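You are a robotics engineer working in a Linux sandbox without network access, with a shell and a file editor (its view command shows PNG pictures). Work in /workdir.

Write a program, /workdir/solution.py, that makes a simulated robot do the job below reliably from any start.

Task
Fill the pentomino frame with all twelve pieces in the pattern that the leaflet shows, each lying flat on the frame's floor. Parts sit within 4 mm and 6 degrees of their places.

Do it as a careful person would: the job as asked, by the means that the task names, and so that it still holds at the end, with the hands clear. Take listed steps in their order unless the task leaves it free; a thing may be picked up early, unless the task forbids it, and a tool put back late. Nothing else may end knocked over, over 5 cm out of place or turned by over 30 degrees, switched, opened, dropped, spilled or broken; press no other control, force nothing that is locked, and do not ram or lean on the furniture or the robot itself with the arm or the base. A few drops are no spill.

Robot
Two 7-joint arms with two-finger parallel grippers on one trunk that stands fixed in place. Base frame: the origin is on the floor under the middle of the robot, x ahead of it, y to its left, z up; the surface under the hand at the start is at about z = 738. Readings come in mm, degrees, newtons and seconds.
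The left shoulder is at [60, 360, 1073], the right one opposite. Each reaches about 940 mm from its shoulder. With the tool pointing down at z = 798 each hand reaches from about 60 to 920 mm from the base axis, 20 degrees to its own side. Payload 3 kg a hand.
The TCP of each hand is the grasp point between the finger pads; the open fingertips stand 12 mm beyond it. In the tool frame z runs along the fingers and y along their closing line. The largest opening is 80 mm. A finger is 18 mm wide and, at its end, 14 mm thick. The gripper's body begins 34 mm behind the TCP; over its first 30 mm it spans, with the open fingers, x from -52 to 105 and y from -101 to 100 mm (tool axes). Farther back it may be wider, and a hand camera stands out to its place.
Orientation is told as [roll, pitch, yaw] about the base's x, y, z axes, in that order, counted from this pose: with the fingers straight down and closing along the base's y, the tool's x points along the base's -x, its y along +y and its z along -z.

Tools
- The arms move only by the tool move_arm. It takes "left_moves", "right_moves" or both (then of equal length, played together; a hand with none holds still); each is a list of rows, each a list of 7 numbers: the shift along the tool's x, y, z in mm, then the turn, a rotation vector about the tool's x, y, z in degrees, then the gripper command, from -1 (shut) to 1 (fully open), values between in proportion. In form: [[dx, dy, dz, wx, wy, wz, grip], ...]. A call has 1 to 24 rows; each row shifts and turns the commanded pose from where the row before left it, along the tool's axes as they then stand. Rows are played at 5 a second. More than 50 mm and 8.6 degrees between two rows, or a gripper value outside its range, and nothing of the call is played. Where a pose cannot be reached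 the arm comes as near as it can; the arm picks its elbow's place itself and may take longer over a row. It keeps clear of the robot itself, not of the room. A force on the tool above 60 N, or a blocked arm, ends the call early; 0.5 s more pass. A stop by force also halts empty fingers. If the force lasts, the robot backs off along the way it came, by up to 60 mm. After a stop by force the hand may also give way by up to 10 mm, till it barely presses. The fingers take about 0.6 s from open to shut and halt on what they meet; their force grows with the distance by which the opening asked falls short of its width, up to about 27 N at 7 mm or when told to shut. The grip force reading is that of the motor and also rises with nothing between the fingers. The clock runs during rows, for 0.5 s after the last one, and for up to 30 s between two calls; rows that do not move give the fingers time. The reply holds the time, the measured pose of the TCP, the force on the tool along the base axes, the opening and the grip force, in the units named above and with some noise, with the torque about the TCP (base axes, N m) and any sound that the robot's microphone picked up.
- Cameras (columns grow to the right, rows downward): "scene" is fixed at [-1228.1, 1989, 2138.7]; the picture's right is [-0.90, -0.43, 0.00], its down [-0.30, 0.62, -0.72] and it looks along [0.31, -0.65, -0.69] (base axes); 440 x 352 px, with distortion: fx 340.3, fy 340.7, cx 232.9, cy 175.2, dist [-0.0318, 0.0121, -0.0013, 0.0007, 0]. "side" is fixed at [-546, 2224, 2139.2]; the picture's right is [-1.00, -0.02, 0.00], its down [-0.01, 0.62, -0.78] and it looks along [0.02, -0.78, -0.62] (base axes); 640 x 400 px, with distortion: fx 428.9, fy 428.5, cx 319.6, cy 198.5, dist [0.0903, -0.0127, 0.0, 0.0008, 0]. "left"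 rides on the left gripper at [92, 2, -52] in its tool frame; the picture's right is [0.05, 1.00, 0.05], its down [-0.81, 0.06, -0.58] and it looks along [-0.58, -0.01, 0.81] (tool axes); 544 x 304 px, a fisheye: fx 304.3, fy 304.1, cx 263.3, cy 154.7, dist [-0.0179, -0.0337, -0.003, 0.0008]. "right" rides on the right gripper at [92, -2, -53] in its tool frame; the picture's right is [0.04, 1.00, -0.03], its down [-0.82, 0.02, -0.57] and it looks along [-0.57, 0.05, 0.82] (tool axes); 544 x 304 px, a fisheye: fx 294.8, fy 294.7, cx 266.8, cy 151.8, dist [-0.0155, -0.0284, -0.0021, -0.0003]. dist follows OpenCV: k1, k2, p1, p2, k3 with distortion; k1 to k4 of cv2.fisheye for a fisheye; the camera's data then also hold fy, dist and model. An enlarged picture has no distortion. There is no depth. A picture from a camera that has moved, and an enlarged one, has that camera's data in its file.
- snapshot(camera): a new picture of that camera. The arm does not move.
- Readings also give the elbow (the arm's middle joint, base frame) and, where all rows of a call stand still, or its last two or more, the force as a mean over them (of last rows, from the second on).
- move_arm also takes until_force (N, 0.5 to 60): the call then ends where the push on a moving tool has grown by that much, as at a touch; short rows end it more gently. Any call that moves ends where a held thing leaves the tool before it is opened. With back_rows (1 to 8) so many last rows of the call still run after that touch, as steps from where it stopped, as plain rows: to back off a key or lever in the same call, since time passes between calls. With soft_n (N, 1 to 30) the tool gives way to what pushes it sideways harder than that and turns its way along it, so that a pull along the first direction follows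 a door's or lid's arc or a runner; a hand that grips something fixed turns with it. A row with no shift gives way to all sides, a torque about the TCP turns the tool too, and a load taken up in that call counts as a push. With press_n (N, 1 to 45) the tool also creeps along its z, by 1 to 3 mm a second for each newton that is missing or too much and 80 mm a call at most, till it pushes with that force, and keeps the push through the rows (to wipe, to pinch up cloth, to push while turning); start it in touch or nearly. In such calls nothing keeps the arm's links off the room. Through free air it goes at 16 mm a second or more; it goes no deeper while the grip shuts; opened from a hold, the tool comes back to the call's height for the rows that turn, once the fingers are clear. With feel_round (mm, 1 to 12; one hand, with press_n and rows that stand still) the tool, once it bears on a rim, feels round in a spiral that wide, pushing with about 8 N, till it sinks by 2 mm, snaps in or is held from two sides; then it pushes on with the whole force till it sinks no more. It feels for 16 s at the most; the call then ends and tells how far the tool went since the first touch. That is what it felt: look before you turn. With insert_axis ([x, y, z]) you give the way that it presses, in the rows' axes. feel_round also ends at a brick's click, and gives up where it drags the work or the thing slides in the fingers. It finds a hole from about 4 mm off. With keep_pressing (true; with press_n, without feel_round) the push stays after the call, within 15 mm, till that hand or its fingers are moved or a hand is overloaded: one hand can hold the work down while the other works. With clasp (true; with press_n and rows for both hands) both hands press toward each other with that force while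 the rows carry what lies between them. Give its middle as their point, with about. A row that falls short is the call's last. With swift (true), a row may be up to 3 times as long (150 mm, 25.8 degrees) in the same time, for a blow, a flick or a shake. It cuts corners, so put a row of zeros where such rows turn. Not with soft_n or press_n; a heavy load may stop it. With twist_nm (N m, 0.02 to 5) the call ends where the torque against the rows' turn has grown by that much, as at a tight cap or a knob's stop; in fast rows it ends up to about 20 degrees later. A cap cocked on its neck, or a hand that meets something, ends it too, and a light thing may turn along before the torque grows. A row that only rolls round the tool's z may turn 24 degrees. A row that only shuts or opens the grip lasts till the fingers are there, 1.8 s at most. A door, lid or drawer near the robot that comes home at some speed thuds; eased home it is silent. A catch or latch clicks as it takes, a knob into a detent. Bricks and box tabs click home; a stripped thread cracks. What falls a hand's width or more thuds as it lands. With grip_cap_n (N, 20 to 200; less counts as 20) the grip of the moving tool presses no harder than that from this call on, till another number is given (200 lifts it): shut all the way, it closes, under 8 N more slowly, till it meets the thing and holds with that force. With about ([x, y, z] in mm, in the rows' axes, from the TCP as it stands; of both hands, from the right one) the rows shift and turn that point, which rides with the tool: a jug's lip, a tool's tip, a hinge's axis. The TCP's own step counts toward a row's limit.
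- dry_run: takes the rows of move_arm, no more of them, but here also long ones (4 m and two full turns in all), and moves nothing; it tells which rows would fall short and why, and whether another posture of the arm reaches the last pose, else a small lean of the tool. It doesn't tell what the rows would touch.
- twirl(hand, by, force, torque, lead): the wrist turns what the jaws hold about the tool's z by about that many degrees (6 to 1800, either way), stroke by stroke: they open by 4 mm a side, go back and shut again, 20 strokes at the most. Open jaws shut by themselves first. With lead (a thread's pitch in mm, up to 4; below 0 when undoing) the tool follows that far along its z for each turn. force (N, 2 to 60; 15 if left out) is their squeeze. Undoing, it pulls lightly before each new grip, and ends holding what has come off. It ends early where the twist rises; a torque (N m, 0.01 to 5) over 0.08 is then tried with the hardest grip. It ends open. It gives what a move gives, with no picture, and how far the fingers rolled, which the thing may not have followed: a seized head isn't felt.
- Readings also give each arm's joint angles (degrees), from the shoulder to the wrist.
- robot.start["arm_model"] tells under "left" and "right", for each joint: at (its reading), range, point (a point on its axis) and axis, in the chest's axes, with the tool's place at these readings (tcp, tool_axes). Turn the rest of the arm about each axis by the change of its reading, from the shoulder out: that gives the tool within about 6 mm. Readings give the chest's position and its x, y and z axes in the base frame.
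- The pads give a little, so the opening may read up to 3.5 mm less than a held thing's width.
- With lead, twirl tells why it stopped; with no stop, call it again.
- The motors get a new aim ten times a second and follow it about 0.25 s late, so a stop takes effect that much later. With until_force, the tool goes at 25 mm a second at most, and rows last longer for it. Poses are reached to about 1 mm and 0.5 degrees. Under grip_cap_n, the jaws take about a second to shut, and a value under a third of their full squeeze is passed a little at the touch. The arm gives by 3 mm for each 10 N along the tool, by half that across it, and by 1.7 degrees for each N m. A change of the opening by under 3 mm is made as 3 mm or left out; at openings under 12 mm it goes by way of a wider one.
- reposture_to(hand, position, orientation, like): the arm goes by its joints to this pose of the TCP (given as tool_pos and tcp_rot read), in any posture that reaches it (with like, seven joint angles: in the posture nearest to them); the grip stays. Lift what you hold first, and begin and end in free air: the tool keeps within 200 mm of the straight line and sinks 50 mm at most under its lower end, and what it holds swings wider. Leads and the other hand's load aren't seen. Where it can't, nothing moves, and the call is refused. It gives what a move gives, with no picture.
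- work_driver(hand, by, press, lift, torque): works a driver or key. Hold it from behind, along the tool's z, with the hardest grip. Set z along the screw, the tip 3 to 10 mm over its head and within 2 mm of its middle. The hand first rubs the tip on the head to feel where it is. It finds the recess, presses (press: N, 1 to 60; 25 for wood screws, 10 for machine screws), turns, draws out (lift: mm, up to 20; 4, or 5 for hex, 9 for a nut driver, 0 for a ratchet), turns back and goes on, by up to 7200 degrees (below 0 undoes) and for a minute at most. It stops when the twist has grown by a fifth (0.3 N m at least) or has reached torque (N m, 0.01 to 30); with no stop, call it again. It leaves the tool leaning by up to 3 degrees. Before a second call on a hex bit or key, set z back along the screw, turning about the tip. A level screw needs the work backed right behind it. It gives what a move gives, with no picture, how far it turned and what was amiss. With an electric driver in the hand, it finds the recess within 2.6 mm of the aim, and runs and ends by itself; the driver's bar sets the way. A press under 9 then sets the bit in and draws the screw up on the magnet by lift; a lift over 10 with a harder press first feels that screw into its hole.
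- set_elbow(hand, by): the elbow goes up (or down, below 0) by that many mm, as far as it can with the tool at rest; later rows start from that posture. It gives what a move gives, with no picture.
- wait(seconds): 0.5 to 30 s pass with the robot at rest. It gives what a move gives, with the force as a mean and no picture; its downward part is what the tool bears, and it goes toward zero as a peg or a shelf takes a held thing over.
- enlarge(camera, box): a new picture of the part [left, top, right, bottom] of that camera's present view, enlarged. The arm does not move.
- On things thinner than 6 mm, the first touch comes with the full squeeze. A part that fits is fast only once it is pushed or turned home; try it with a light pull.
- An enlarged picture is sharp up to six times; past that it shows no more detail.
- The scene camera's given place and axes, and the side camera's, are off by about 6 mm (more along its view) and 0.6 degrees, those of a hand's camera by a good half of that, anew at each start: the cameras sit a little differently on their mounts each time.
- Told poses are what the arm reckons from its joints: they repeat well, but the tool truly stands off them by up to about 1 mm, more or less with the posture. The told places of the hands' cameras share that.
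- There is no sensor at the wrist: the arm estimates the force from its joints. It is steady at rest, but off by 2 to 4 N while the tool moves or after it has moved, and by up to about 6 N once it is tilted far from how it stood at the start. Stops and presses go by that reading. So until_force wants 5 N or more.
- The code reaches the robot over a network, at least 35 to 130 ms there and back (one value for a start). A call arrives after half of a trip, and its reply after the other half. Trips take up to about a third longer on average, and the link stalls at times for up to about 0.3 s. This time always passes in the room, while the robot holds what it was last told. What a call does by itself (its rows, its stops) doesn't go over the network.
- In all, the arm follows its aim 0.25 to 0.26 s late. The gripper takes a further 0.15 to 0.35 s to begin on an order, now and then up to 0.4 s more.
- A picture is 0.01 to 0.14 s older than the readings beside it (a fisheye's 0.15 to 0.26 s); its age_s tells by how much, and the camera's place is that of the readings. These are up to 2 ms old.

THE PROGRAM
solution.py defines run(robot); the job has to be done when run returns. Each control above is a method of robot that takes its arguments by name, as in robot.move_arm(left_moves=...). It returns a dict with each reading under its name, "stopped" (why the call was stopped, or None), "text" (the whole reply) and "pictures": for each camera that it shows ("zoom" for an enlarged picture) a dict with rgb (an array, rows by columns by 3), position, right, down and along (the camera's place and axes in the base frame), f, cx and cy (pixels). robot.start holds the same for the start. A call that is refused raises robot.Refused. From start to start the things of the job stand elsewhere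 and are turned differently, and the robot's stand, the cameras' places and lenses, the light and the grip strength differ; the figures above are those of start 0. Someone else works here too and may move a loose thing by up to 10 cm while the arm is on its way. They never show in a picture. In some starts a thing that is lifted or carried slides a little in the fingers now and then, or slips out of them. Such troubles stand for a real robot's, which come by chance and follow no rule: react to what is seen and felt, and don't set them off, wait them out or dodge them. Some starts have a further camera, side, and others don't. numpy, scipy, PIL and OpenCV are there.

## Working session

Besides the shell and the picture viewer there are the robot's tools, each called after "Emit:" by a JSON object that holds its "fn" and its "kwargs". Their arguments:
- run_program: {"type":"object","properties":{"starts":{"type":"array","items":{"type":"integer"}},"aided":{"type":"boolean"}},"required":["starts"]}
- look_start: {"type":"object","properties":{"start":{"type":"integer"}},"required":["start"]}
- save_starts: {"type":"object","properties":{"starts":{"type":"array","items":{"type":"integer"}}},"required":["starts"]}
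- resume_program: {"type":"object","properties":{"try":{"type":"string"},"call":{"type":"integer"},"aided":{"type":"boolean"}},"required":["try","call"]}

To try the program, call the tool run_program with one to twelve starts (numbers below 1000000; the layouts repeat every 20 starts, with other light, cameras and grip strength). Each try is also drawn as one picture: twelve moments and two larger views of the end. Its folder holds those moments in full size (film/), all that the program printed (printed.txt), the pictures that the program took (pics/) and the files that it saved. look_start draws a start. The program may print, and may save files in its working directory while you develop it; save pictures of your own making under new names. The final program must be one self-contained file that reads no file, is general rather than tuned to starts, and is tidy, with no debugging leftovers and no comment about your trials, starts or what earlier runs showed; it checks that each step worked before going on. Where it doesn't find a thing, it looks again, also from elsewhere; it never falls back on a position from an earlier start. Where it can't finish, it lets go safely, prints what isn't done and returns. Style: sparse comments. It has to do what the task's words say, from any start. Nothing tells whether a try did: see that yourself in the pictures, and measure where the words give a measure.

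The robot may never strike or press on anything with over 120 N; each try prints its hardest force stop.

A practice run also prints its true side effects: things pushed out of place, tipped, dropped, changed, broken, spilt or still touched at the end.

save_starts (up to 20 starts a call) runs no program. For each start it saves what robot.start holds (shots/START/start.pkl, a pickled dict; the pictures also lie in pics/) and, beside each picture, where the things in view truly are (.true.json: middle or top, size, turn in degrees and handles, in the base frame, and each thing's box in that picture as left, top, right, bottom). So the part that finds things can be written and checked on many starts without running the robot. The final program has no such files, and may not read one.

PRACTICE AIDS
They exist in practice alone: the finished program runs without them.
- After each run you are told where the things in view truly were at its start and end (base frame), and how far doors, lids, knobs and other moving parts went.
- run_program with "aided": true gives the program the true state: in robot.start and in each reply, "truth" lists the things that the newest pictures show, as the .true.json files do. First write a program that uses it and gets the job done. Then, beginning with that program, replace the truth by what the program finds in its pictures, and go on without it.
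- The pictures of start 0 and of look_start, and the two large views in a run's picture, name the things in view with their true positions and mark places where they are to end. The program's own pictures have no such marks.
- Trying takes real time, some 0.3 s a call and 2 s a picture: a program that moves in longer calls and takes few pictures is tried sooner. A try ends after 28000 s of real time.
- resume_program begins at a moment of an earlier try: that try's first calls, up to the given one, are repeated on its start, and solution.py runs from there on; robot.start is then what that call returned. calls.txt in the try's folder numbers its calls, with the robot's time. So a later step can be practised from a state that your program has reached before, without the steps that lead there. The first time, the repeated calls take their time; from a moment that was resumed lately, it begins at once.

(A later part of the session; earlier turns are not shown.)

Emit:
{"fn": "run_program", "kwargs": {"starts": [0,1], "aided": true}}

```text
start 0: the program ran to its end; ended at 8 s after 11 calls; force stops 0; side effects: none; picture: runs/002_start0/film.png
truly, at the start (base frame, mm): blue pentomino middle [711.0, 38.0, 761.0], turned -130.0 degrees; yellow pentomino middle [754.0, -307.0, 761.0], turned 47.0 degrees; green pentomino middle [570.0, -213.0, 761.0], turned -164.0 degrees; red pentomino middle [580.0, -363.0, 758.0], turned 27.0 degrees; cream pentomino middle [556.0, 451.0, 761.0], turned -30.0 degrees; purple pentomino middle [688.0, -126.0, 761.0], turned 52.0 degrees; black pentomino middle [752.0, 171.0, 761.0], turned -128.0 degrees; pink pentomino middle [793.0, -107.0, 761.0], turned 95.0 degrees; orange pentomino middle [472.0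, 310.0, 761.0], turned -104.0 degrees; teal pentomino middle [670.0, 221.0, 761.0], turned 87.0 degrees; brown pentomino middle [786.0, 247.0, 761.0], turned 121.0 degrees; beige pentomino middle [542.0, 332.0, 761.0], turned -33.0 degrees; pentomino frame middle [591.0, 54.0, 762.0], turned -84.0 degrees; orange t-shirt middle [579.0, 594.0, 786.0], its own corners (two of the hem, then the upper outer ends) [[522.0, 565.0, 744.0], [572.0, 607.0, 743.0], [680.0, 596.0, 743.0], [611.0, 542.0, 743.0]], the middle of its top edge [617.0, 586.0, 798.0], 15% lying open; pentomino board middle [662.0, 62.0, 749.0], turned -84.0 degrees; t-shirt box middle [586.0, 602.0, 767.0], turned -174.0 degrees
truly, at the end (base frame, mm): blue pentomino middle [711.0, 38.0, 761.0], turned -130.0 degrees; yellow pentomino middle [754.0, -307.0, 761.0], turned 47.0 degrees; green pentomino middle [570.0, -213.0, 761.0], turned -164.0 degrees; red pentomino middle [580.0, -363.0, 758.0], turned 27.0 degrees; cream pentomino middle [556.0, 451.0, 761.0], turned -30.0 degrees; purple pentomino middle [688.0, -126.0, 761.0], turned 52.0 degrees; black pentomino middle [752.0, 171.0, 761.0], turned -128.0 degrees; pink pentomino middle [793.0, -107.0, 761.0], turned 95.0 degrees; orange pentomino middle [472.0, 310.0, 761.0], turned -104.0 degrees; teal pentomino middle [670.0, 221.0, 761.0], turned 87.0 degrees; brown pentomino middle [786.0, 247.0, 761.0], turned 121.0 degrees; beige pentomino middle [542.0, 332.0, 761.0], turned -33.0 degrees; pentomino frame middle [591.0, 54.0, 762.0], turned -84.0 degrees; pentomino board middle [662.0, 62.0, 749.0], turned -84.0 degrees; pentomino leaflet middle [943.0, 90.0, 871.0], turned -84.0 degrees
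.7]
right_torque: [-0.01, 0.0, 0.25]
right_width: 79.9
right_grasp_force: 0.1
right_joint angles: [-1.0, -25.0, -11.6, 147.1, -5.8, 57.6, -8.4]
right_elbow: [0.1, -376.0, 1394.1]
left joints allow a turn about the tool's z of: [260.0, -120.0]
chest position: [0.2, 0.0, 1073.1]
chest axes: [[1.0, 0.0, 0.0], [0.0, 1.0, 0.0001], [0.0, -0.0001, 1.0]] [] ['stopped', 'text', 't', 'left_tool_pos', 'left_tcp_rot', 'left_force', 'left_torque', 'left_width', 'left_grasp_force', 'left_joint angles', 'left_elbow', 'right_tool_pos', 'right_tcp_rot', 'right_force', 'right_torque', 'right_width', 'right_grasp_force', 'right_joint angles', 'right_elbow', "left joints allow a turn about the tool's z of", 'chest position', 'chest axes', 'truth', 'pictures']
0.5264937877655029
1.04 times; it has an f, cx and cy of its own {'position': array([684.6,  57.5, 997.7]), 'right': array([-0.0087,  0.9972, -0.0747]), 'down': array([0.412 , 0.0717, 0.9083]), 'along': array([ 0.9111, -0.0229, -0.4115]), 'f': 315.4, 'cx': 253.0, 'cy': 277.0, 'age_s': 0.194, 'rgb': (544, 544, 3)}
3.12 times; it has an f, cx and cy of its own {'position': array([684.7,  57.5, 997.8]), 'right': array([-0.0086,  0.9972, -0.0747]), 'down': array([0.4118, 0.0717, 0.9084]), 'along': array([ 0.9112, -0.0229, -0.4112]), 'f': 949.7, 'cx': 487.5, 'cy': 557.0, 'age_s': 0.187, 'rgb': (544, 544, 3)}
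1.0519683361053467 t: 7.6
left_tool_pos: [630.8, 53.9, 900.2]
left_tcp_rot: [0.2, 20.3, -0.1]
left_force: [2.7, -0.7, 1.6]
left_torque: [0.01, 0.09, 0.12]
left_width: 79.9
left_grasp_force: 0.0
left_joint angles: [17.2, 39.5, 11.1, 84.7, 1.8, 74.6, 26.0]
left_elbow: [306.9, 266.8, 1264.9]
right_tool_pos: [449.6, -450.5, 1050.2]
right_tcp_rot: [0.0, 0.0, 0.0]
right_force: [0.9, 1.1, 0.4]
right_torque: [-0.11, -0.06, 0.21]
right_width: 79.9
right_grasp_force: 0.0
right_joint angles: [-1.0, -25.0, -11.6, 147.1, -5.8, 57.6, -8.4]
right_elbow: [-1.0, -376.0, 1394.1]
left joints allow a turn about the tool's z of: [260.0, -100.0]
chest position: [0.3, 0.1, 1073.1]
chest axes: [[1.0, 0.0, -0.0001], [0.0, 1.0, 0.0], [0.0001, 0.0, 1.0]] [] ['stopped', 'text', 't', 'left_tool_pos', 'left_tcp_rot', 'left_force', 'left_torque', 'left_width', 'left_grasp_force', 'left_joint angles', 'left_elbow', 'right_tool_pos', 'right_tcp_rot', 'right_force', 'right_torque', 'right_width', 'right_grasp_force', 'right_joint angles', 'right_elbow', "left joints allow a turn about the tool's z of", 'chest position', 'chest axes', 'truth', 'pictures']

start 1: the program ran to its end; ended at 7 s after 11 calls; force stops 0; side effects: none; picture: runs/002_start1/film.png
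truly, at the start (base frame, mm): blue pentomino middle [747.0, -340.0, 767.0], turned -27.0 degrees; yellow pentomino middle [639.0, 99.0, 767.0], turned -161.0 degrees; green pentomino middle [757.0, 107.0, 767.0], turned -43.0 degrees; red pentomino middle [568.0, -307.0, 767.0], turned -127.0 degrees; cream pentomino middle [653.0, -446.0, 767.0], turned 6.0 degrees; purple pentomino middle [825.0, -117.0, 767.0], turned -86.0 degrees; black pentomino middle [775.0, 0.0, 767.0], turned 2.0 degrees; pink pentomino middle [844.0, -416.0, 767.0], turned -105.0 degrees; orange pentomino middle [461.0, 148.0, 753.0], turned -122.0 degrees; teal pentomino middle [833.0, -300.0, 767.0], turned -173.0 degrees; brown pentomino middle [552.0, 92.0, 767.0], turned 91.0 degrees; beige pentomino middle [631.0, 229.0, 767.0], turned 75.0 degrees; pentomino frame middle [622.0, -125.0, 768.0], turned -82.0 degrees
truly, at the end (base frame, mm): blue pentomino middle [747.0, -340.0, 767.0], turned -27.0 degrees; yellow pentomino middle [639.0, 99.0, 767.0], turned -161.0 degrees; green pentomino middle [757.0, 107.0, 767.0], turned -43.0 degrees; red pentomino middle [568.0, -307.0, 767.0], turned -127.0 degrees; cream pentomino middle [653.0, -446.0, 767.0], turned 6.0 degrees; purple pentomino middle [825.0, -117.0, 767.0], turned -86.0 degrees; black pentomino middle [775.0, 0.0, 767.0], turned 2.0 degrees; pink pentomino middle [844.0, -416.0, 767.0], turned -105.0 degrees; orange pentomino middle [461.0, 148.0, 753.0], turned -122.0 degrees; teal pentomino middle [833.0, -300.0, 767.0], turned -173.0 degrees; brown pentomino middle [552.0, 92.0, 767.0], turned 91.0 degrees; beige pentomino middle [631.0, 229.0, 767.0], turned 75.0 degrees; pentomino board middle [693.0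, -115.0, 755.0], turned -82.0 degrees; pentomino frame middle [622.0, -125.0, 768.0], turned -82.0 degrees; pentomino leaflet middle [972.0, -78.0, 877.0], turned -82.0 degrees
tion: [0.1, -0.3, 1073.2]
chest axes: [[1.0, 0.0, 0.0], [0.0, 1.0, 0.0001], [0.0, -0.0001, 1.0]] [] ['stopped', 'text', 't', 'left_tool_pos', 'left_tcp_rot', 'left_force', 'left_torque', 'left_width', 'left_grasp_force', 'left_joint angles', 'left_elbow', 'left hand out of reach, approached as far as the arm can', 'right_tool_pos', 'right_tcp_rot', 'right_force', 'right_torque', 'right_width', 'right_grasp_force', 'right_joint angles', 'right_elbow', "left joints allow a turn about the tool's z of", 'chest position', 'chest axes', 'truth', 'pictures']
0.5750198364257812
1.00 times; it has an f, cx and cy of its own {'position': array([ 636.9, -111.7, 1039.1]), 'right': array([0.0553, 0.9985, 0.0096]), 'down': array([ 0.7459, -0.0477,  0.6643]), 'along': array([ 0.6637, -0.0296, -0.7473]), 'f': 302.0, 'cx': 296.4, 'cy': 262.1, 'age_s': 0.177, 'rgb': (544, 544, 3)}
2.99 times; it has an f, cx and cy of its own {'position': array([ 636.9, -111.7, 1039.7]), 'right': array([0.0552, 0.9985, 0.0089]), 'down': array([ 0.7452, -0.0472,  0.6652]), 'along': array([ 0.6645, -0.0301, -0.7466]), 'f': 902.3, 'cx': 552.3, 'cy': 527.7, 'age_s': 0.197, 'rgb': (544, 544, 3)}
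0.5751047134399414 t: 6.7
left_tool_pos: [727.2, -110.0, 997.1]
left_tcp_rot: [-0.1, -6.7, 0.1]
left_force: [2.1, 0.5, -1.5]
left_torque: [0.01, 0.04, -0.17]
left_width: 80.0
left_grasp_force: 0.1
left_joint angles: [35.3, 64.3, 2.5, 29.2, -6.3, 81.1, 37.1]
left_elbow: [319.0, 172.0, 1136.2]
left hand out of reach, approached as far as the arm can: row 1 (row 1: the arm is stretched; short by 21.0 mm and 5.0 degrees)
right_tool_pos: [449.8, -449.7, 1049.5]
right_tcp_rot: [0.0, 0.1, 0.0]
right_force: [-0.7, 0.2, 0.3]
right_torque: [-0.07, -0.03, -0.15]
right_width: 80.0
right_grasp_force: 0.2
right_joint angles: [-11.1, -24.4, -1.8, 147.1, -0.9, 57.4, -12.2]
right_elbow: [5.0, -352.0, 1395.2]
left joints allow a turn about the tool's z of: [250.0, -80.0]
chest position: [0.1, -0.2, 1073.2]
chest axes: [[1.0, 0.0, 0.0], [0.0, 1.0, 0.0], [0.0, 0.0, 1.0]] [] ['stopped', 'text', 't', 'left_tool_pos', 'left_tcp_rot', 'left_force', 'left_torque', 'left_width', 'left_grasp_force', 'left_joint angles', 'left_elbow', 'left hand out of reach, approached as far as the arm can', 'right_tool_pos', 'right_tcp_rot', 'right_force', 'right_torque', 'right_width', 'right_grasp_force', 'right_joint angles', 'right_elbow', "left joints allow a turn about the tool's z of", 'chest position', 'chest axes', 'truth', 'pictures']
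```

```bash
cd /workdir; ls -R runs/002_start0 | head -70; cat runs/002_start0/calls.txt; grep -v -E "^(right|chest)" runs/002_start0/printed.txt | cut -c1-250 | head -50; python3 -c "
import pickle,cv2,numpy as np
o=pickle.load(open('runs/002_start0/out.pkl','rb'))
im=[list(p.values())[0]['rgb'] for p in o]
print([i.shape for i in im])
f=lambda i:i[::-1,::-1]
cv2.imwrite('dev/o.png',np.vstack([np.hstack([f(im[0]),f(im[1]),f(im[4])]),np.hstack([f(im[2]),f(im[5]),cv2.resize(im[6],(544,544))])])[:,:,::-1])
"
```

```text
runs/002_start0:
calls.txt
film
film.png
out.pkl
pics
printed.txt
solution.py

runs/002_start0/film:
00_0s.png
01_0s.png
02_0s.png
03_5s.png
04_5s.png
05_5s.png
06_5s.png
07_5s.png
08_5s.png
09_8s.png
10_8s.png
11_8s.png

runs/002_start0/pics:
000_left.json
000_left.png
000_right.json
000_right.png
000_scene.json
000_scene.png
000_side.json
000_side.png
003_left.json
003_left.png
006_left.json
006_left.png
007_zoom.json
007_zoom.png
008_zoom.json
008_zoom.png
010_left.json
010_left.png
011_zoom.json
011_zoom.png
012_zoom.json
012_zoom.png
1 1.9 s move_arm
2 3.9 s move_arm
3 3.9 s snapshot
4 5.3 s move_arm
5 5.4 s snapshot
6 5.4 s enlarge
7 5.5 s enlarge
8 7.6 s move_arm
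9 7.6 s snapshot
10 7.7 s enlarge
11 7.7 s enlarge
[{'name': 'blue pentomino', 'centre': [711.0, 38.0, 761.0], 'size': [38.0, 57.0, 19.0], 'yaw': -130.0, 'tilt': 0, 'foot_top_z': [752.0, 771.0]}, {'name': 'yellow pentomino', 'centre': [754.0, -307.0, 761.0], 'size': [57.0, 57.0, 19.0], 'yaw': 47.0, '
0.9500699043273926 t: 1.9
left_tool_pos: [616.7, 317.4, 1099.7]
left_tcp_rot: [0.0, 0.0, 0.0]
left_force: [2.1, 0.0, 0.8]
left_torque: [0.01, 0.22, -0.12]
left_width: 79.9
left_grasp_force: 0.0
left_joint angles: [4.5, 0.7, -0.2, 113.4, 0.0, 65.9, 4.3]
left_elbow: [146.0, 353.0, 1388.0]
0.9628899097442627 t: 3.9
left_tool_pos: [721.8, 54.5, 1000.6]
left_tcp_rot: [0.4, -5.0, 0.3]
left_force: [0.2, -0.2, 2.6]
left_torque: [-0.02, 0.12, -0.05]
left_width: 79.9
left_grasp_force: 0.0
left_joint angles: [20.3, 33.7, 6.5, 81.9, -7.0, 60.4, 29.2]
left_elbow: [284.9, 266.9, 1289.9]
left joints allow a turn about the tool's z of: [250.0, -100.0]
taken
0.6797959804534912 t: 5.3
left_tool_pos: [790.4, 53.8, 999.5]
left_tcp_rot: [-0.6, -30.1, -0.1]
left_force: [0.6, -0.8, 1.5]
left_torque: [-0.01, 0.12, 0.02]
left_width: 79.9
left_grasp_force: 0.1
left_joint angles: [24.8, 35.8, -1.5, 86.8, -20.1, 30.8, 38.5]
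left_elbow: [289.1, 255.9, 1281.0]
left joints allow a turn about the tool's z of: [260.0, -120.0]
0.5264937877655029
1.04 times; it has an f, cx and cy of its own {'position': array([684.6,  57.5, 997.7]), 'right': array([-0.0087,  0.9972, -0.0747]), 'down': array([0.412 , 0.0717, 0.9083]), 'along': array([ 0.9111, -0.0229, -0.4115]), 'f': 315.4, 'cx': 253.0, 'cy':
3.12 times; it has an f, cx and cy of its own {'position': array([684.7,  57.5, 997.8]), 'right': array([-0.0086,  0.9972, -0.0747]), 'down': array([0.4118, 0.0717, 0.9084]), 'along': array([ 0.9112, -0.0229, -0.4112]), 'f': 949.7, 'cx': 487.5, 'cy':
1.0519683361053467 t: 7.6
left_tool_pos: [630.8, 53.9, 900.2]
left_tcp_rot: [0.2, 20.3, -0.1]
left_force: [2.7, -0.7, 1.6]
left_torque: [0.01, 0.09, 0.12]
left_width: 79.9
left_grasp_force: 0.0
left_joint angles: [17.2, 39.5, 11.1, 84.7, 1.8, 74.6, 26.0]
left_elbow: [306.9, 266.8, 1264.9]
left joints allow a turn about the tool's z of: [260.0, -100.0]
[(304, 544, 3), (304, 544, 3), (544, 544, 3), (544, 544, 3), (304, 544, 3), (544, 544, 3), (397, 640, 3)]
```

View /workdir/dev/o.png

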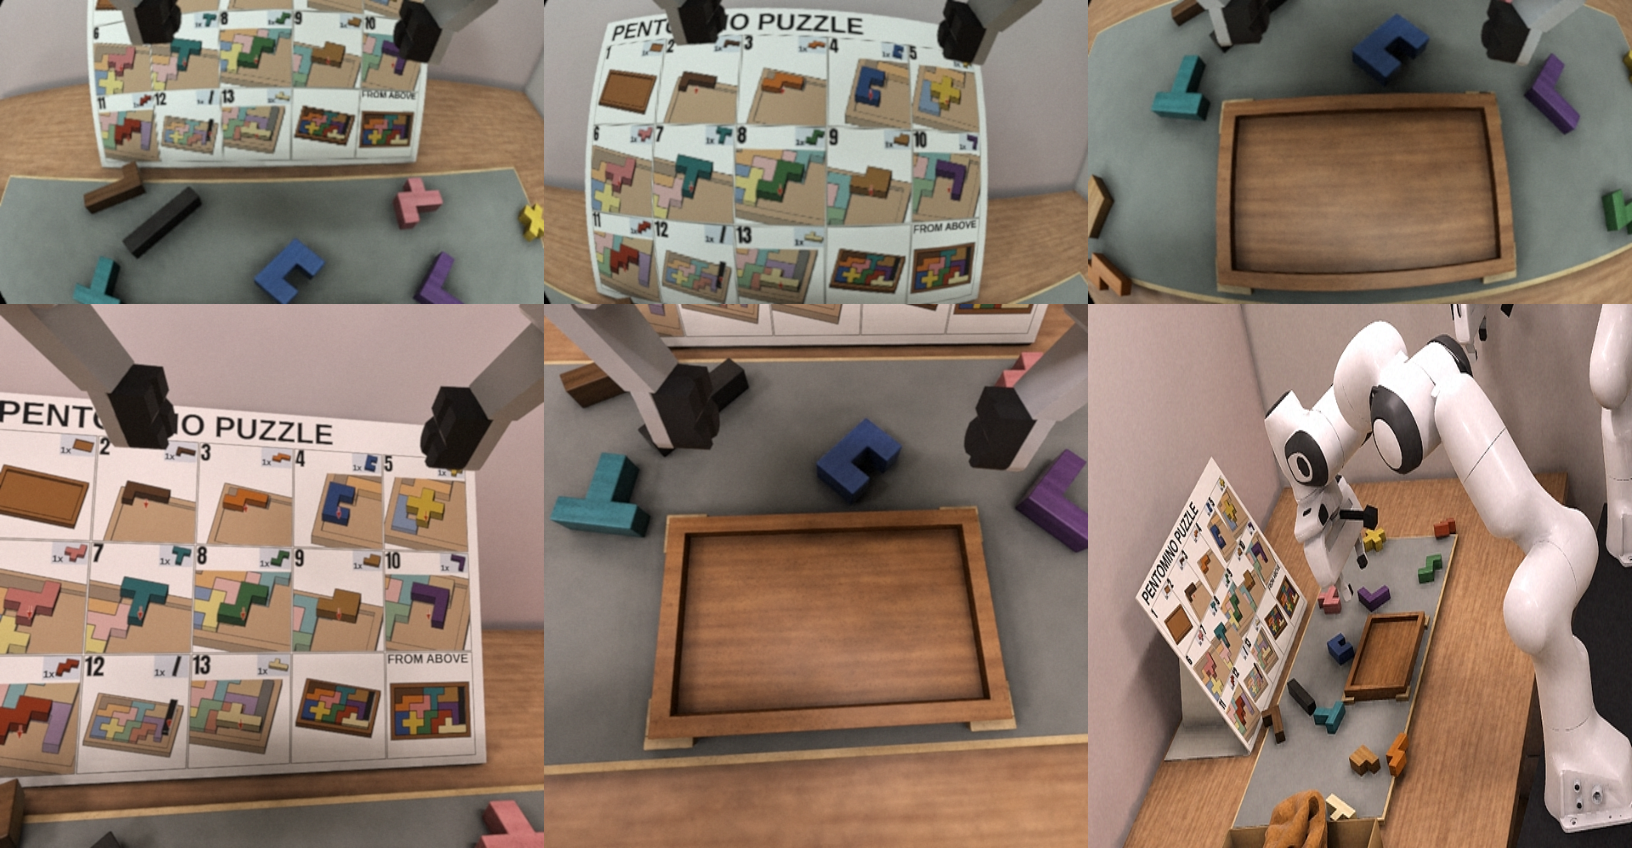

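View /workdir/runs/002_start0/film.png

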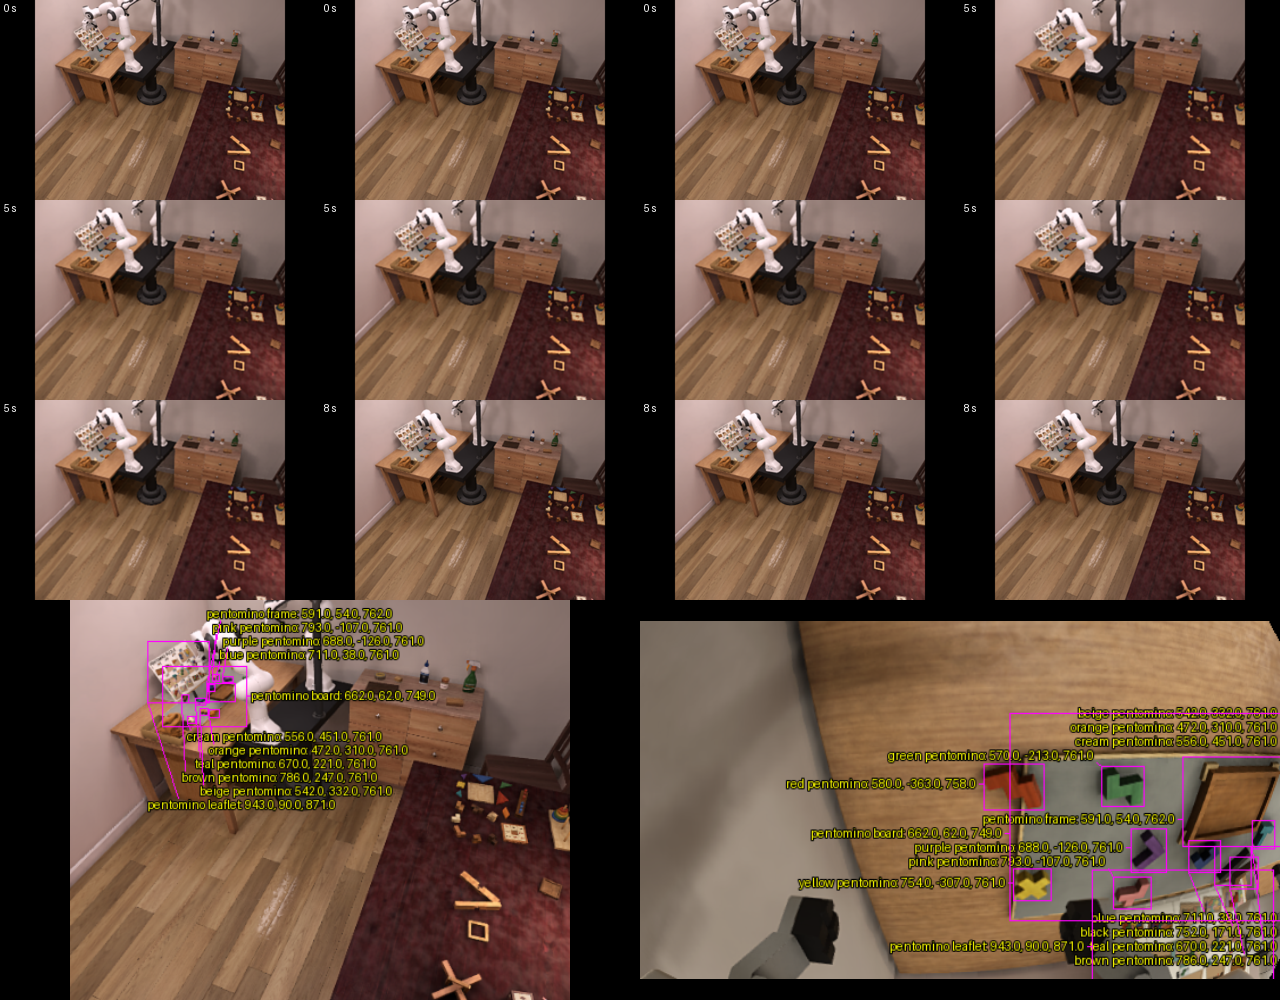

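```bash
cd /workdir; cat > solution.py <<'E'
import numpy as np, pickle, time, cv2
from scipy.spatial.transform import Rotation as Rot
D=np.diag([-1.,1,-1])
def rot(r): return Rot.from_euler('xyz',r,degrees=True).as_matrix()@D
def proj(p,X):
    A=np.array([p['right'],p['down'],p['along']]); c=(np.atleast_2d(X)-p['position'])@A.T
    r=np.hypot(c[:,0],c[:,1]); th=np.arctan2(r,c[:,2]); k=p['dist']
    d=th*(1+k[0]*th**2+k[1]*th**4+k[2]*th**6+k[3]*th**8)
    return np.c_[p['f']*d*c[:,0]/r+p['cx'],p['fy']*d*c[:,1]/r+p['cy']]
def run(robot):
    st={'r':robot.start}
    def go(h,p,rpy,g=1):
        r=st['r']; p0=np.array(r[h+'_tool_pos']); R0=rot(r[h+'_tcp_rot']); R1=rot(rpy)
        w=Rot.from_matrix(R0.T@R1).as_rotvec(degrees=True); d=np.array(p)-p0
        n=int(max(1,np.ceil(np.linalg.norm(d)/45),np.ceil(np.linalg.norm(w)/8)))
        rows=[];R=R0
        for i in range(n):
            rows.append([*(R.T@d/n),*(w/n),g]); R=R@Rot.from_rotvec(w/n,degrees=True).as_matrix()
        rows+=[[0,0,0,0,0,0,g]]*3
        st['r']=robot.move_arm(**{h+'_moves':[[float(x) for x in r] for r in rows]})
        return st['r']
    T={t['name']:t for t in robot.start['truth']}
    f=np.array(T['pentomino frame']['centre']); a=T['pentomino frame']['yaw']+90
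    u=np.array([np.cos(np.radians(a)),np.sin(np.radians(a)),0]); v=np.array([-u[1],u[0],0]); z=np.array([0,0,1.])
    out=[]
    go('left',[450,450,1050],[0,0,0])
    r=go('right',f+u*170-v*120+z*190,[0,-15,a])
    r=robot.snapshot(camera='right'); p=r['pictures']['right']
    c=proj(p,f+u*300-v*135+z*35)[0]
    r=robot.enlarge(camera='right',box=[70,0,474,304]); out.append(r)
    r=robot.enlarge(camera='right',box=[int(c[0]-60),max(0,int(c[1]-60)),int(c[0]+60),int(c[1]+60)]); out.append(r)
    pickle.dump(out,open('out.pkl','wb'))
E
```

```text
(no output)
```

Emit:
{"fn": "run_program", "kwargs": {"starts": [2,23,47,112], "aided": true}}

```text
start 2: the program ran to its end; ended at 5 s after 5 calls; force stops 0; side effects: none; picture: runs/003_start2/film.png
truly, at the start (base frame, mm): blue pentomino middle [748.0, -181.0, 767.0], turned 109.0 degrees; yellow pentomino middle [792.0, -274.0, 767.0], turned 174.0 degrees; green pentomino middle [776.0, 273.0, 767.0], turned -135.0 degrees; red pentomino middle [499.0, -229.0, 754.0], turned 51.0 degrees; cream pentomino middle [607.0, -316.0, 767.0], turned -178.0 degrees; purple pentomino middle [703.0, 162.0, 767.0], turned -163.0 degrees; black pentomino middle [861.0, -41.0, 767.0], turned -168.0 degrees; pink pentomino middle [632.0, -457.0, 763.0], turned -178.0 degrees; orange pentomino middle [833.0, 126.0, 767.0], turned 68.0 degrees; teal pentomino middle [796.0, -46.0, 767.0], turned -179.0 degrees; brown pentomino middle [499.0, 42.0, 754.0], turned -148.0 degrees; beige pentomino middle [564.0, 115.0, 767.0], turned 110.0 degrees; pentomino frame middle [632.0, -40.0, 768.0], turned -97.0 degrees; pentomino board middle [703.0, -48.0, 755.0], turned -97.0 degrees
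truly, at the end (base frame, mm): blue pentomino middle [748.0, -181.0, 767.0], turned 109.0 degrees; yellow pentomino middle [792.0, -274.0, 767.0], turned 174.0 degrees; green pentomino middle [776.0, 273.0, 767.0], turned -135.0 degrees; red pentomino middle [499.0, -229.0, 754.0], turned 51.0 degrees; cream pentomino middle [607.0, -316.0, 767.0], turned -178.0 degrees; purple pentomino middle [703.0, 162.0, 767.0], turned -163.0 degrees; black pentomino middle [861.0, -41.0, 767.0], turned -168.0 degrees; pink pentomino middle [632.0, -457.0, 763.0], turned -178.0 degrees; orange pentomino middle [833.0, 126.0, 767.0], turned 68.0 degrees; teal pentomino middle [796.0, -46.0, 767.0], turned -179.0 degrees; brown pentomino middle [499.0, 42.0, 754.0], turned -148.0 degrees; beige pentomino middle [564.0, 115.0, 767.0], turned 110.0 degrees; pentomino board middle [703.0, -48.0, 755.0], turned -97.0 degrees; pentomino leaflet middle [987.0, -66.0, 877.0], turned -97.0 degrees; pentomino frame middle [632.0, -40.0, 768.0], turned -97.0 degrees; orange t-shirt middle [737.0, 486.0, 788.0], its own corners (two of the hem, then the upper outer ends) [[673.0, 473.0, 750.0], [732.0, 504.0, 749.0], [835.0, 470.0, 749.0], [749.0, 438.0, 749.0]], the middle of its top edge [778.0, 467.0, 788.0], 16% lying open

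start 23: the program ran to its end; ended at 7 s after 5 calls; force stops 0; side effects: none; picture: runs/003_start23/film.png
truly, at the start (base frame, mm): blue pentomino middle [765.0, -268.0, 772.0], turned -7.0 degrees; yellow pentomino middle [647.0, -379.0, 772.0], turned -122.0 degrees; green pentomino middle [504.0, -506.0, 772.0], turned 169.0 degrees; red pentomino middle [807.0, -40.0, 772.0], turned 50.0 degrees; cream pentomino middle [574.0, -530.0, 772.0], turned 130.0 degrees; purple pentomino middle [789.0, -355.0, 772.0], turned -98.0 degrees; black pentomino middle [773.0, -129.0, 772.0], turned 77.0 degrees; pink pentomino middle [670.0, 39.0, 772.0], turned 141.0 degrees; orange pentomino middle [670.0, 206.0, 772.0], turned -75.0 degrees; teal pentomino middle [748.0, -527.0, 772.0], turned 179.0 degrees; brown pentomino middle [490.0, -67.0, 758.0], turned -146.0 degrees; beige pentomino middle [810.0, 102.0, 772.0], turned -89.0 degrees; pentomino frame middle [616.0, -157.0, 773.0], turned -98.0 degrees; pentomino board middle [689.0, -167.0, 759.0], turned -98.0 degrees; orange t-shirt middle [732.0, 373.0, 797.0], its own corners (two of the hem, then the upper outer ends) [[669.0, 355.0, 754.0], [728.0, 384.0, 753.0], [829.0, 349.0, 753.0], [749.0, 312.0, 753.0]], the middle of its top edge [764.0, 359.0, 809.0], 15% lying open
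truly, at the end (base frame, mm): blue pentomino middle [765.0, -268.0, 772.0], turned -7.0 degrees; yellow pentomino middle [647.0, -379.0, 772.0], turned -122.0 degrees; green pentomino middle [504.0, -506.0, 772.0], turned 169.0 degrees; red pentomino middle [807.0, -40.0, 772.0], turned 50.0 degrees; cream pentomino middle [574.0, -530.0, 772.0], turned 130.0 degrees; purple pentomino middle [789.0, -355.0, 772.0], turned -98.0 degrees; black pentomino middle [773.0, -129.0, 772.0], turned 77.0 degrees; pink pentomino middle [670.0, 39.0, 772.0], turned 141.0 degrees; orange pentomino middle [670.0, 206.0, 772.0], turned -75.0 degrees; teal pentomino middle [748.0, -527.0, 772.0], turned 179.0 degrees; brown pentomino middle [490.0, -67.0, 758.0], turned -146.0 degrees; beige pentomino middle [810.0, 102.0, 772.0], turned -89.0 degrees; pentomino leaflet middle [968.0, -205.0, 881.0], turned -98.0 degrees; pentomino board middle [689.0, -167.0, 759.0], turned -98.0 degrees; pentomino frame middle [616.0, -157.0, 773.0], turned -98.0 degrees; orange t-shirt middle [732.0, 373.0, 797.0], its own corners (two of the hem, then the upper outer ends) [[669.0, 355.0, 754.0], [728.0, 384.0, 753.0], [829.0, 349.0, 753.0], [749.0, 312.0, 753.0]], the middle of its top edge [764.0, 359.0, 809.0], 15% lying open

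start 47: the program ran to its end; ended at 5 s after 5 calls; force stops 0; side effects: none; picture: runs/003_start47/film.png
truly, at the start (base frame, mm): blue pentomino middle [564.0, 185.0, 766.0], turned 91.0 degrees; yellow pentomino middle [629.0, -143.0, 766.0], turned -76.0 degrees; green pentomino middle [764.0, 228.0, 766.0], turned -11.0 degrees; red pentomino middle [486.0, -279.0, 761.0], turned -43.0 degrees; cream pentomino middle [481.0, -146.0, 761.0], turned 28.0 degrees; purple pentomino middle [742.0, -230.0, 766.0], turned -37.0 degrees; black pentomino middle [790.0, 99.0, 766.0], turned 57.0 degrees; pink pentomino middle [738.0, -150.0, 766.0], turned -43.0 degrees; orange pentomino middle [721.0, 403.0, 766.0], turned 79.0 degrees; teal pentomino middle [645.0, 201.0, 766.0], turned 154.0 degrees; brown pentomino middle [449.0, 348.0, 759.0], turned 130.0 degrees; beige pentomino middle [709.0, -13.0, 766.0], turned 102.0 degrees; pentomino frame middle [589.0, 27.0, 767.0], turned -88.0 degrees; pentomino board middle [662.0, 30.0, 754.0], turned -88.0 degrees; orange t-shirt middle [613.0, 568.0, 791.0], its own corners (two of the hem, then the upper outer ends) [[555.0, 541.0, 748.0], [608.0, 580.0, 748.0], [714.0, 562.0, 747.0], [631.0, 528.0, 747.0]], the middle of its top edge [647.0, 557.0, 805.0], 15% lying open; t-shirt box middle [622.0, 574.0, 772.0], turned -178.0 degrees
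truly, at the end (base frame, mm): blue pentomino middle [564.0, 185.0, 766.0], turned 91.0 degrees; yellow pentomino middle [629.0, -143.0, 766.0], turned -76.0 degrees; green pentomino middle [764.0, 228.0, 766.0], turned -11.0 degrees; red pentomino middle [486.0, -279.0, 761.0], turned -43.0 degrees; cream pentomino middle [481.0, -146.0, 761.0], turned 28.0 degrees; purple pentomino middle [742.0, -230.0, 766.0], turned -37.0 degrees; black pentomino middle [790.0, 99.0, 766.0], turned 57.0 degrees; pink pentomino middle [738.0, -150.0, 766.0], turned -43.0 degrees; orange pentomino middle [721.0, 403.0, 766.0], turned 79.0 degrees; teal pentomino middle [645.0, 201.0, 766.0], turned 154.0 degrees; brown pentomino middle [449.0, 348.0, 759.0], turned 130.0 degrees; beige pentomino middle [709.0, -13.0, 766.0], turned 102.0 degrees; pentomino leaflet middle [944.0, 40.0, 875.0], turned -88.0 degrees; pentomino board middle [662.0, 30.0, 754.0], turned -88.0 degrees; pentomino frame middle [589.0, 27.0, 767.0], turned -88.0 degrees; orange t-shirt middle [613.0, 568.0, 791.0], its own corners (two of the hem, then the upper outer ends) [[555.0, 541.0, 748.0], [608.0, 580.0, 748.0], [714.0, 562.0, 747.0], [631.0, 528.0, 747.0]], the middle of its top edge [647.0, 557.0, 805.0], 15% lying open

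start 112: the program ran to its end; ended at 6 s after 5 calls; force stops 0; side effects: none; picture: runs/003_start112/film.png
truly, at the start (base frame, mm): blue pentomino middle [552.0, 57.0, 747.0], turned -161.0 degrees; yellow pentomino middle [880.0, 114.0, 754.0], turned -161.0 degrees; green pentomino middle [852.0, -221.0, 754.0], turned 23.0 degrees; red pentomino middle [649.0, 82.0, 754.0], turned 55.0 degrees; cream pentomino middle [528.0, -340.0, 746.0], turned -106.0 degrees; purple pentomino middle [721.0, 125.0, 754.0], turned 83.0 degrees; black pentomino middle [816.0, -74.0, 754.0], turned -179.0 degrees; pink pentomino middle [727.0, -438.0, 754.0], turned -155.0 degrees; orange pentomino middle [629.0, -322.0, 754.0], turned 178.0 degrees; teal pentomino middle [843.0, -349.0, 754.0], turned 39.0 degrees; brown pentomino middle [548.0, 213.0, 740.0], turned -76.0 degrees; beige pentomino middle [787.0, -187.0, 754.0], turned -170.0 degrees; orange t-shirt middle [739.0, 431.0, 779.0], its own corners (two of the hem, then the upper outer ends) [[677.0, 410.0, 736.0], [734.0, 444.0, 736.0], [838.0, 415.0, 735.0], [755.0, 372.0, 735.0]], the middle of its top edge [772.0, 416.0, 791.0], 15% lying open; t-shirt box middle [747.0, 436.0, 762.0], turned 176.0 degrees; pentomino frame middle [660.0, -104.0, 755.0], turned -94.0 degrees
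truly, at the end (base frame, mm): blue pentomino middle [552.0, 57.0, 747.0], turned -161.0 degrees; yellow pentomino middle [880.0, 114.0, 754.0], turned -161.0 degrees; green pentomino middle [852.0, -221.0, 754.0], turned 23.0 degrees; red pentomino middle [649.0, 82.0, 754.0], turned 55.0 degrees; cream pentomino middle [528.0, -340.0, 746.0], turned -106.0 degrees; purple pentomino middle [721.0, 125.0, 754.0], turned 83.0 degrees; black pentomino middle [816.0, -74.0, 754.0], turned -179.0 degrees; pink pentomino middle [727.0, -438.0, 754.0], turned -155.0 degrees; orange pentomino middle [629.0, -322.0, 754.0], turned 178.0 degrees; teal pentomino middle [843.0, -349.0, 754.0], turned 39.0 degrees; brown pentomino middle [548.0, 213.0, 740.0], turned -76.0 degrees; beige pentomino middle [787.0, -187.0, 754.0], turned -170.0 degrees; pentomino leaflet middle [1015.0, -128.0, 863.0], turned -94.0 degrees; pentomino board middle [733.0, -109.0, 741.0], turned -94.0 degrees; pentomino frame middle [660.0, -104.0, 755.0], turned -94.0 degrees; orange t-shirt middle [739.0, 431.0, 779.0], its own corners (two of the hem, then the upper outer ends) [[677.0, 410.0, 736.0], [734.0, 444.0, 736.0], [838.0, 415.0, 735.0], [755.0, 372.0, 735.0]], the middle of its top edge [772.0, 416.0, 791.0], 15% lying open
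```

Emit:
{"fn": "save_starts", "kwargs": {"starts": [20,21,22,23,24,25,26,27,28,29,30,31,32,33,34,35,36,37,38,39]}}

```text
shots/20: start.pkl, pics/000_scene.true.json, pics/000_right.true.json, pics/000_left.true.json, pics/000_side.true.json
shots/21: start.pkl, pics/000_scene.true.json, pics/000_right.true.json, pics/000_left.true.json, pics/000_side.true.json
shots/22: start.pkl, pics/000_scene.true.json, pics/000_right.true.json, pics/000_left.true.json, pics/000_side.true.json
shots/23: start.pkl, pics/000_scene.true.json, pics/000_right.true.json, pics/000_left.true.json, pics/000_side.true.json
shots/24: start.pkl, pics/000_scene.true.json, pics/000_right.true.json, pics/000_left.true.json, pics/000_side.true.json
shots/25: start.pkl, pics/000_scene.true.json, pics/000_right.true.json, pics/000_left.true.json, pics/000_side.true.json
shots/26: start.pkl, pics/000_scene.true.json, pics/000_right.true.json, pics/000_left.true.json, pics/000_side.true.json
shots/27: start.pkl, pics/000_scene.true.json, pics/000_right.true.json, pics/000_left.true.json, pics/000_side.true.json
shots/28: start.pkl, pics/000_scene.true.json, pics/000_right.true.json, pics/000_left.true.json, pics/000_side.true.json
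shots/29: start.pkl, pics/000_scene.true.json, pics/000_right.true.json, pics/000_left.true.json, pics/000_side.true.json
shots/30: start.pkl, pics/000_scene.true.json, pics/000_right.true.json, pics/000_left.true.json, pics/000_side.true.json
shots/31: start.pkl, pics/000_scene.true.json, pics/000_right.true.json, pics/000_left.true.json, pics/000_side.true.json
shots/32: start.pkl, pics/000_scene.true.json, pics/000_right.true.json, pics/000_left.true.json, pics/000_side.true.json
shots/33: start.pkl, pics/000_scene.true.json, pics/000_right.true.json, pics/000_left.true.json, pics/000_side.true.json
shots/34: start.pkl, pics/000_scene.true.json, pics/000_right.true.json, pics/000_left.true.json, pics/000_side.true.json
shots/35: start.pkl, pics/000_scene.true.json, pics/000_right.true.json, pics/000_left.true.json, pics/000_side.true.json
shots/36: start.pkl, pics/000_scene.true.json, pics/000_right.true.json, pics/000_left.true.json, pics/000_side.true.json
shots/37: start.pkl, pics/000_scene.true.json, pics/000_right.true.json, pics/000_left.true.json, pics/000_side.true.json
shots/38: start.pkl, pics/000_scene.true.json, pics/000_right.true.json, pics/000_left.true.json, pics/000_side.true.json
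shots/39: start.pkl, pics/000_scene.true.json, pics/000_right.true.json, pics/000_left.true.json, pics/000_side.true.json
```

```bash
cd /workdir; python3 -c "
import pickle,cv2,numpy as np
f=lambda i:i[::-1,::-1]
a=[];b=[]
for s in (2,23,47,112):
    o=pickle.load(open(f'runs/003_start{s}/out.pkl','rb'))
    a.append(cv2.resize(f(o[0]['pictures']['zoom']['rgb']),(400,400),interpolation=cv2.INTER_AREA));b.append(cv2.resize(f(o[1]['pictures']['zoom']['rgb']),(400,400),interpolation=cv2.INTER_AREA))
    print([t for t in o[0]['truth'] if 'leaf' in t['name']])
cv2.imwrite('dev/o.png',np.vstack([np.hstack(a),np.hstack(b)])[:,:,::-1])
"
```

```text
[{'name': 'pentomino leaflet', 'centre': [987.0, -66.0, 877.0], 'size': [420.0, 193.0, 265.0], 'yaw': -97.0, 'tilt': 0, 'foot_top_z': [744.0, 1009.0]}]
[{'name': 'pentomino leaflet', 'centre': [968.0, -205.0, 881.0], 'size': [420.0, 193.0, 265.0], 'yaw': -98.0, 'tilt': 0, 'foot_top_z': [748.0, 1013.0]}]
[{'name': 'pentomino leaflet', 'centre': [944.0, 40.0, 875.0], 'size': [420.0, 193.0, 265.0], 'yaw': -88.0, 'tilt': 0, 'foot_top_z': [742.0, 1008.0]}]
[{'name': 'pentomino leaflet', 'centre': [1015.0, -128.0, 863.0], 'size': [420.0, 193.0, 265.0], 'yaw': -94.0, 'tilt': 0, 'foot_top_z': [730.0, 995.0]}]
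```

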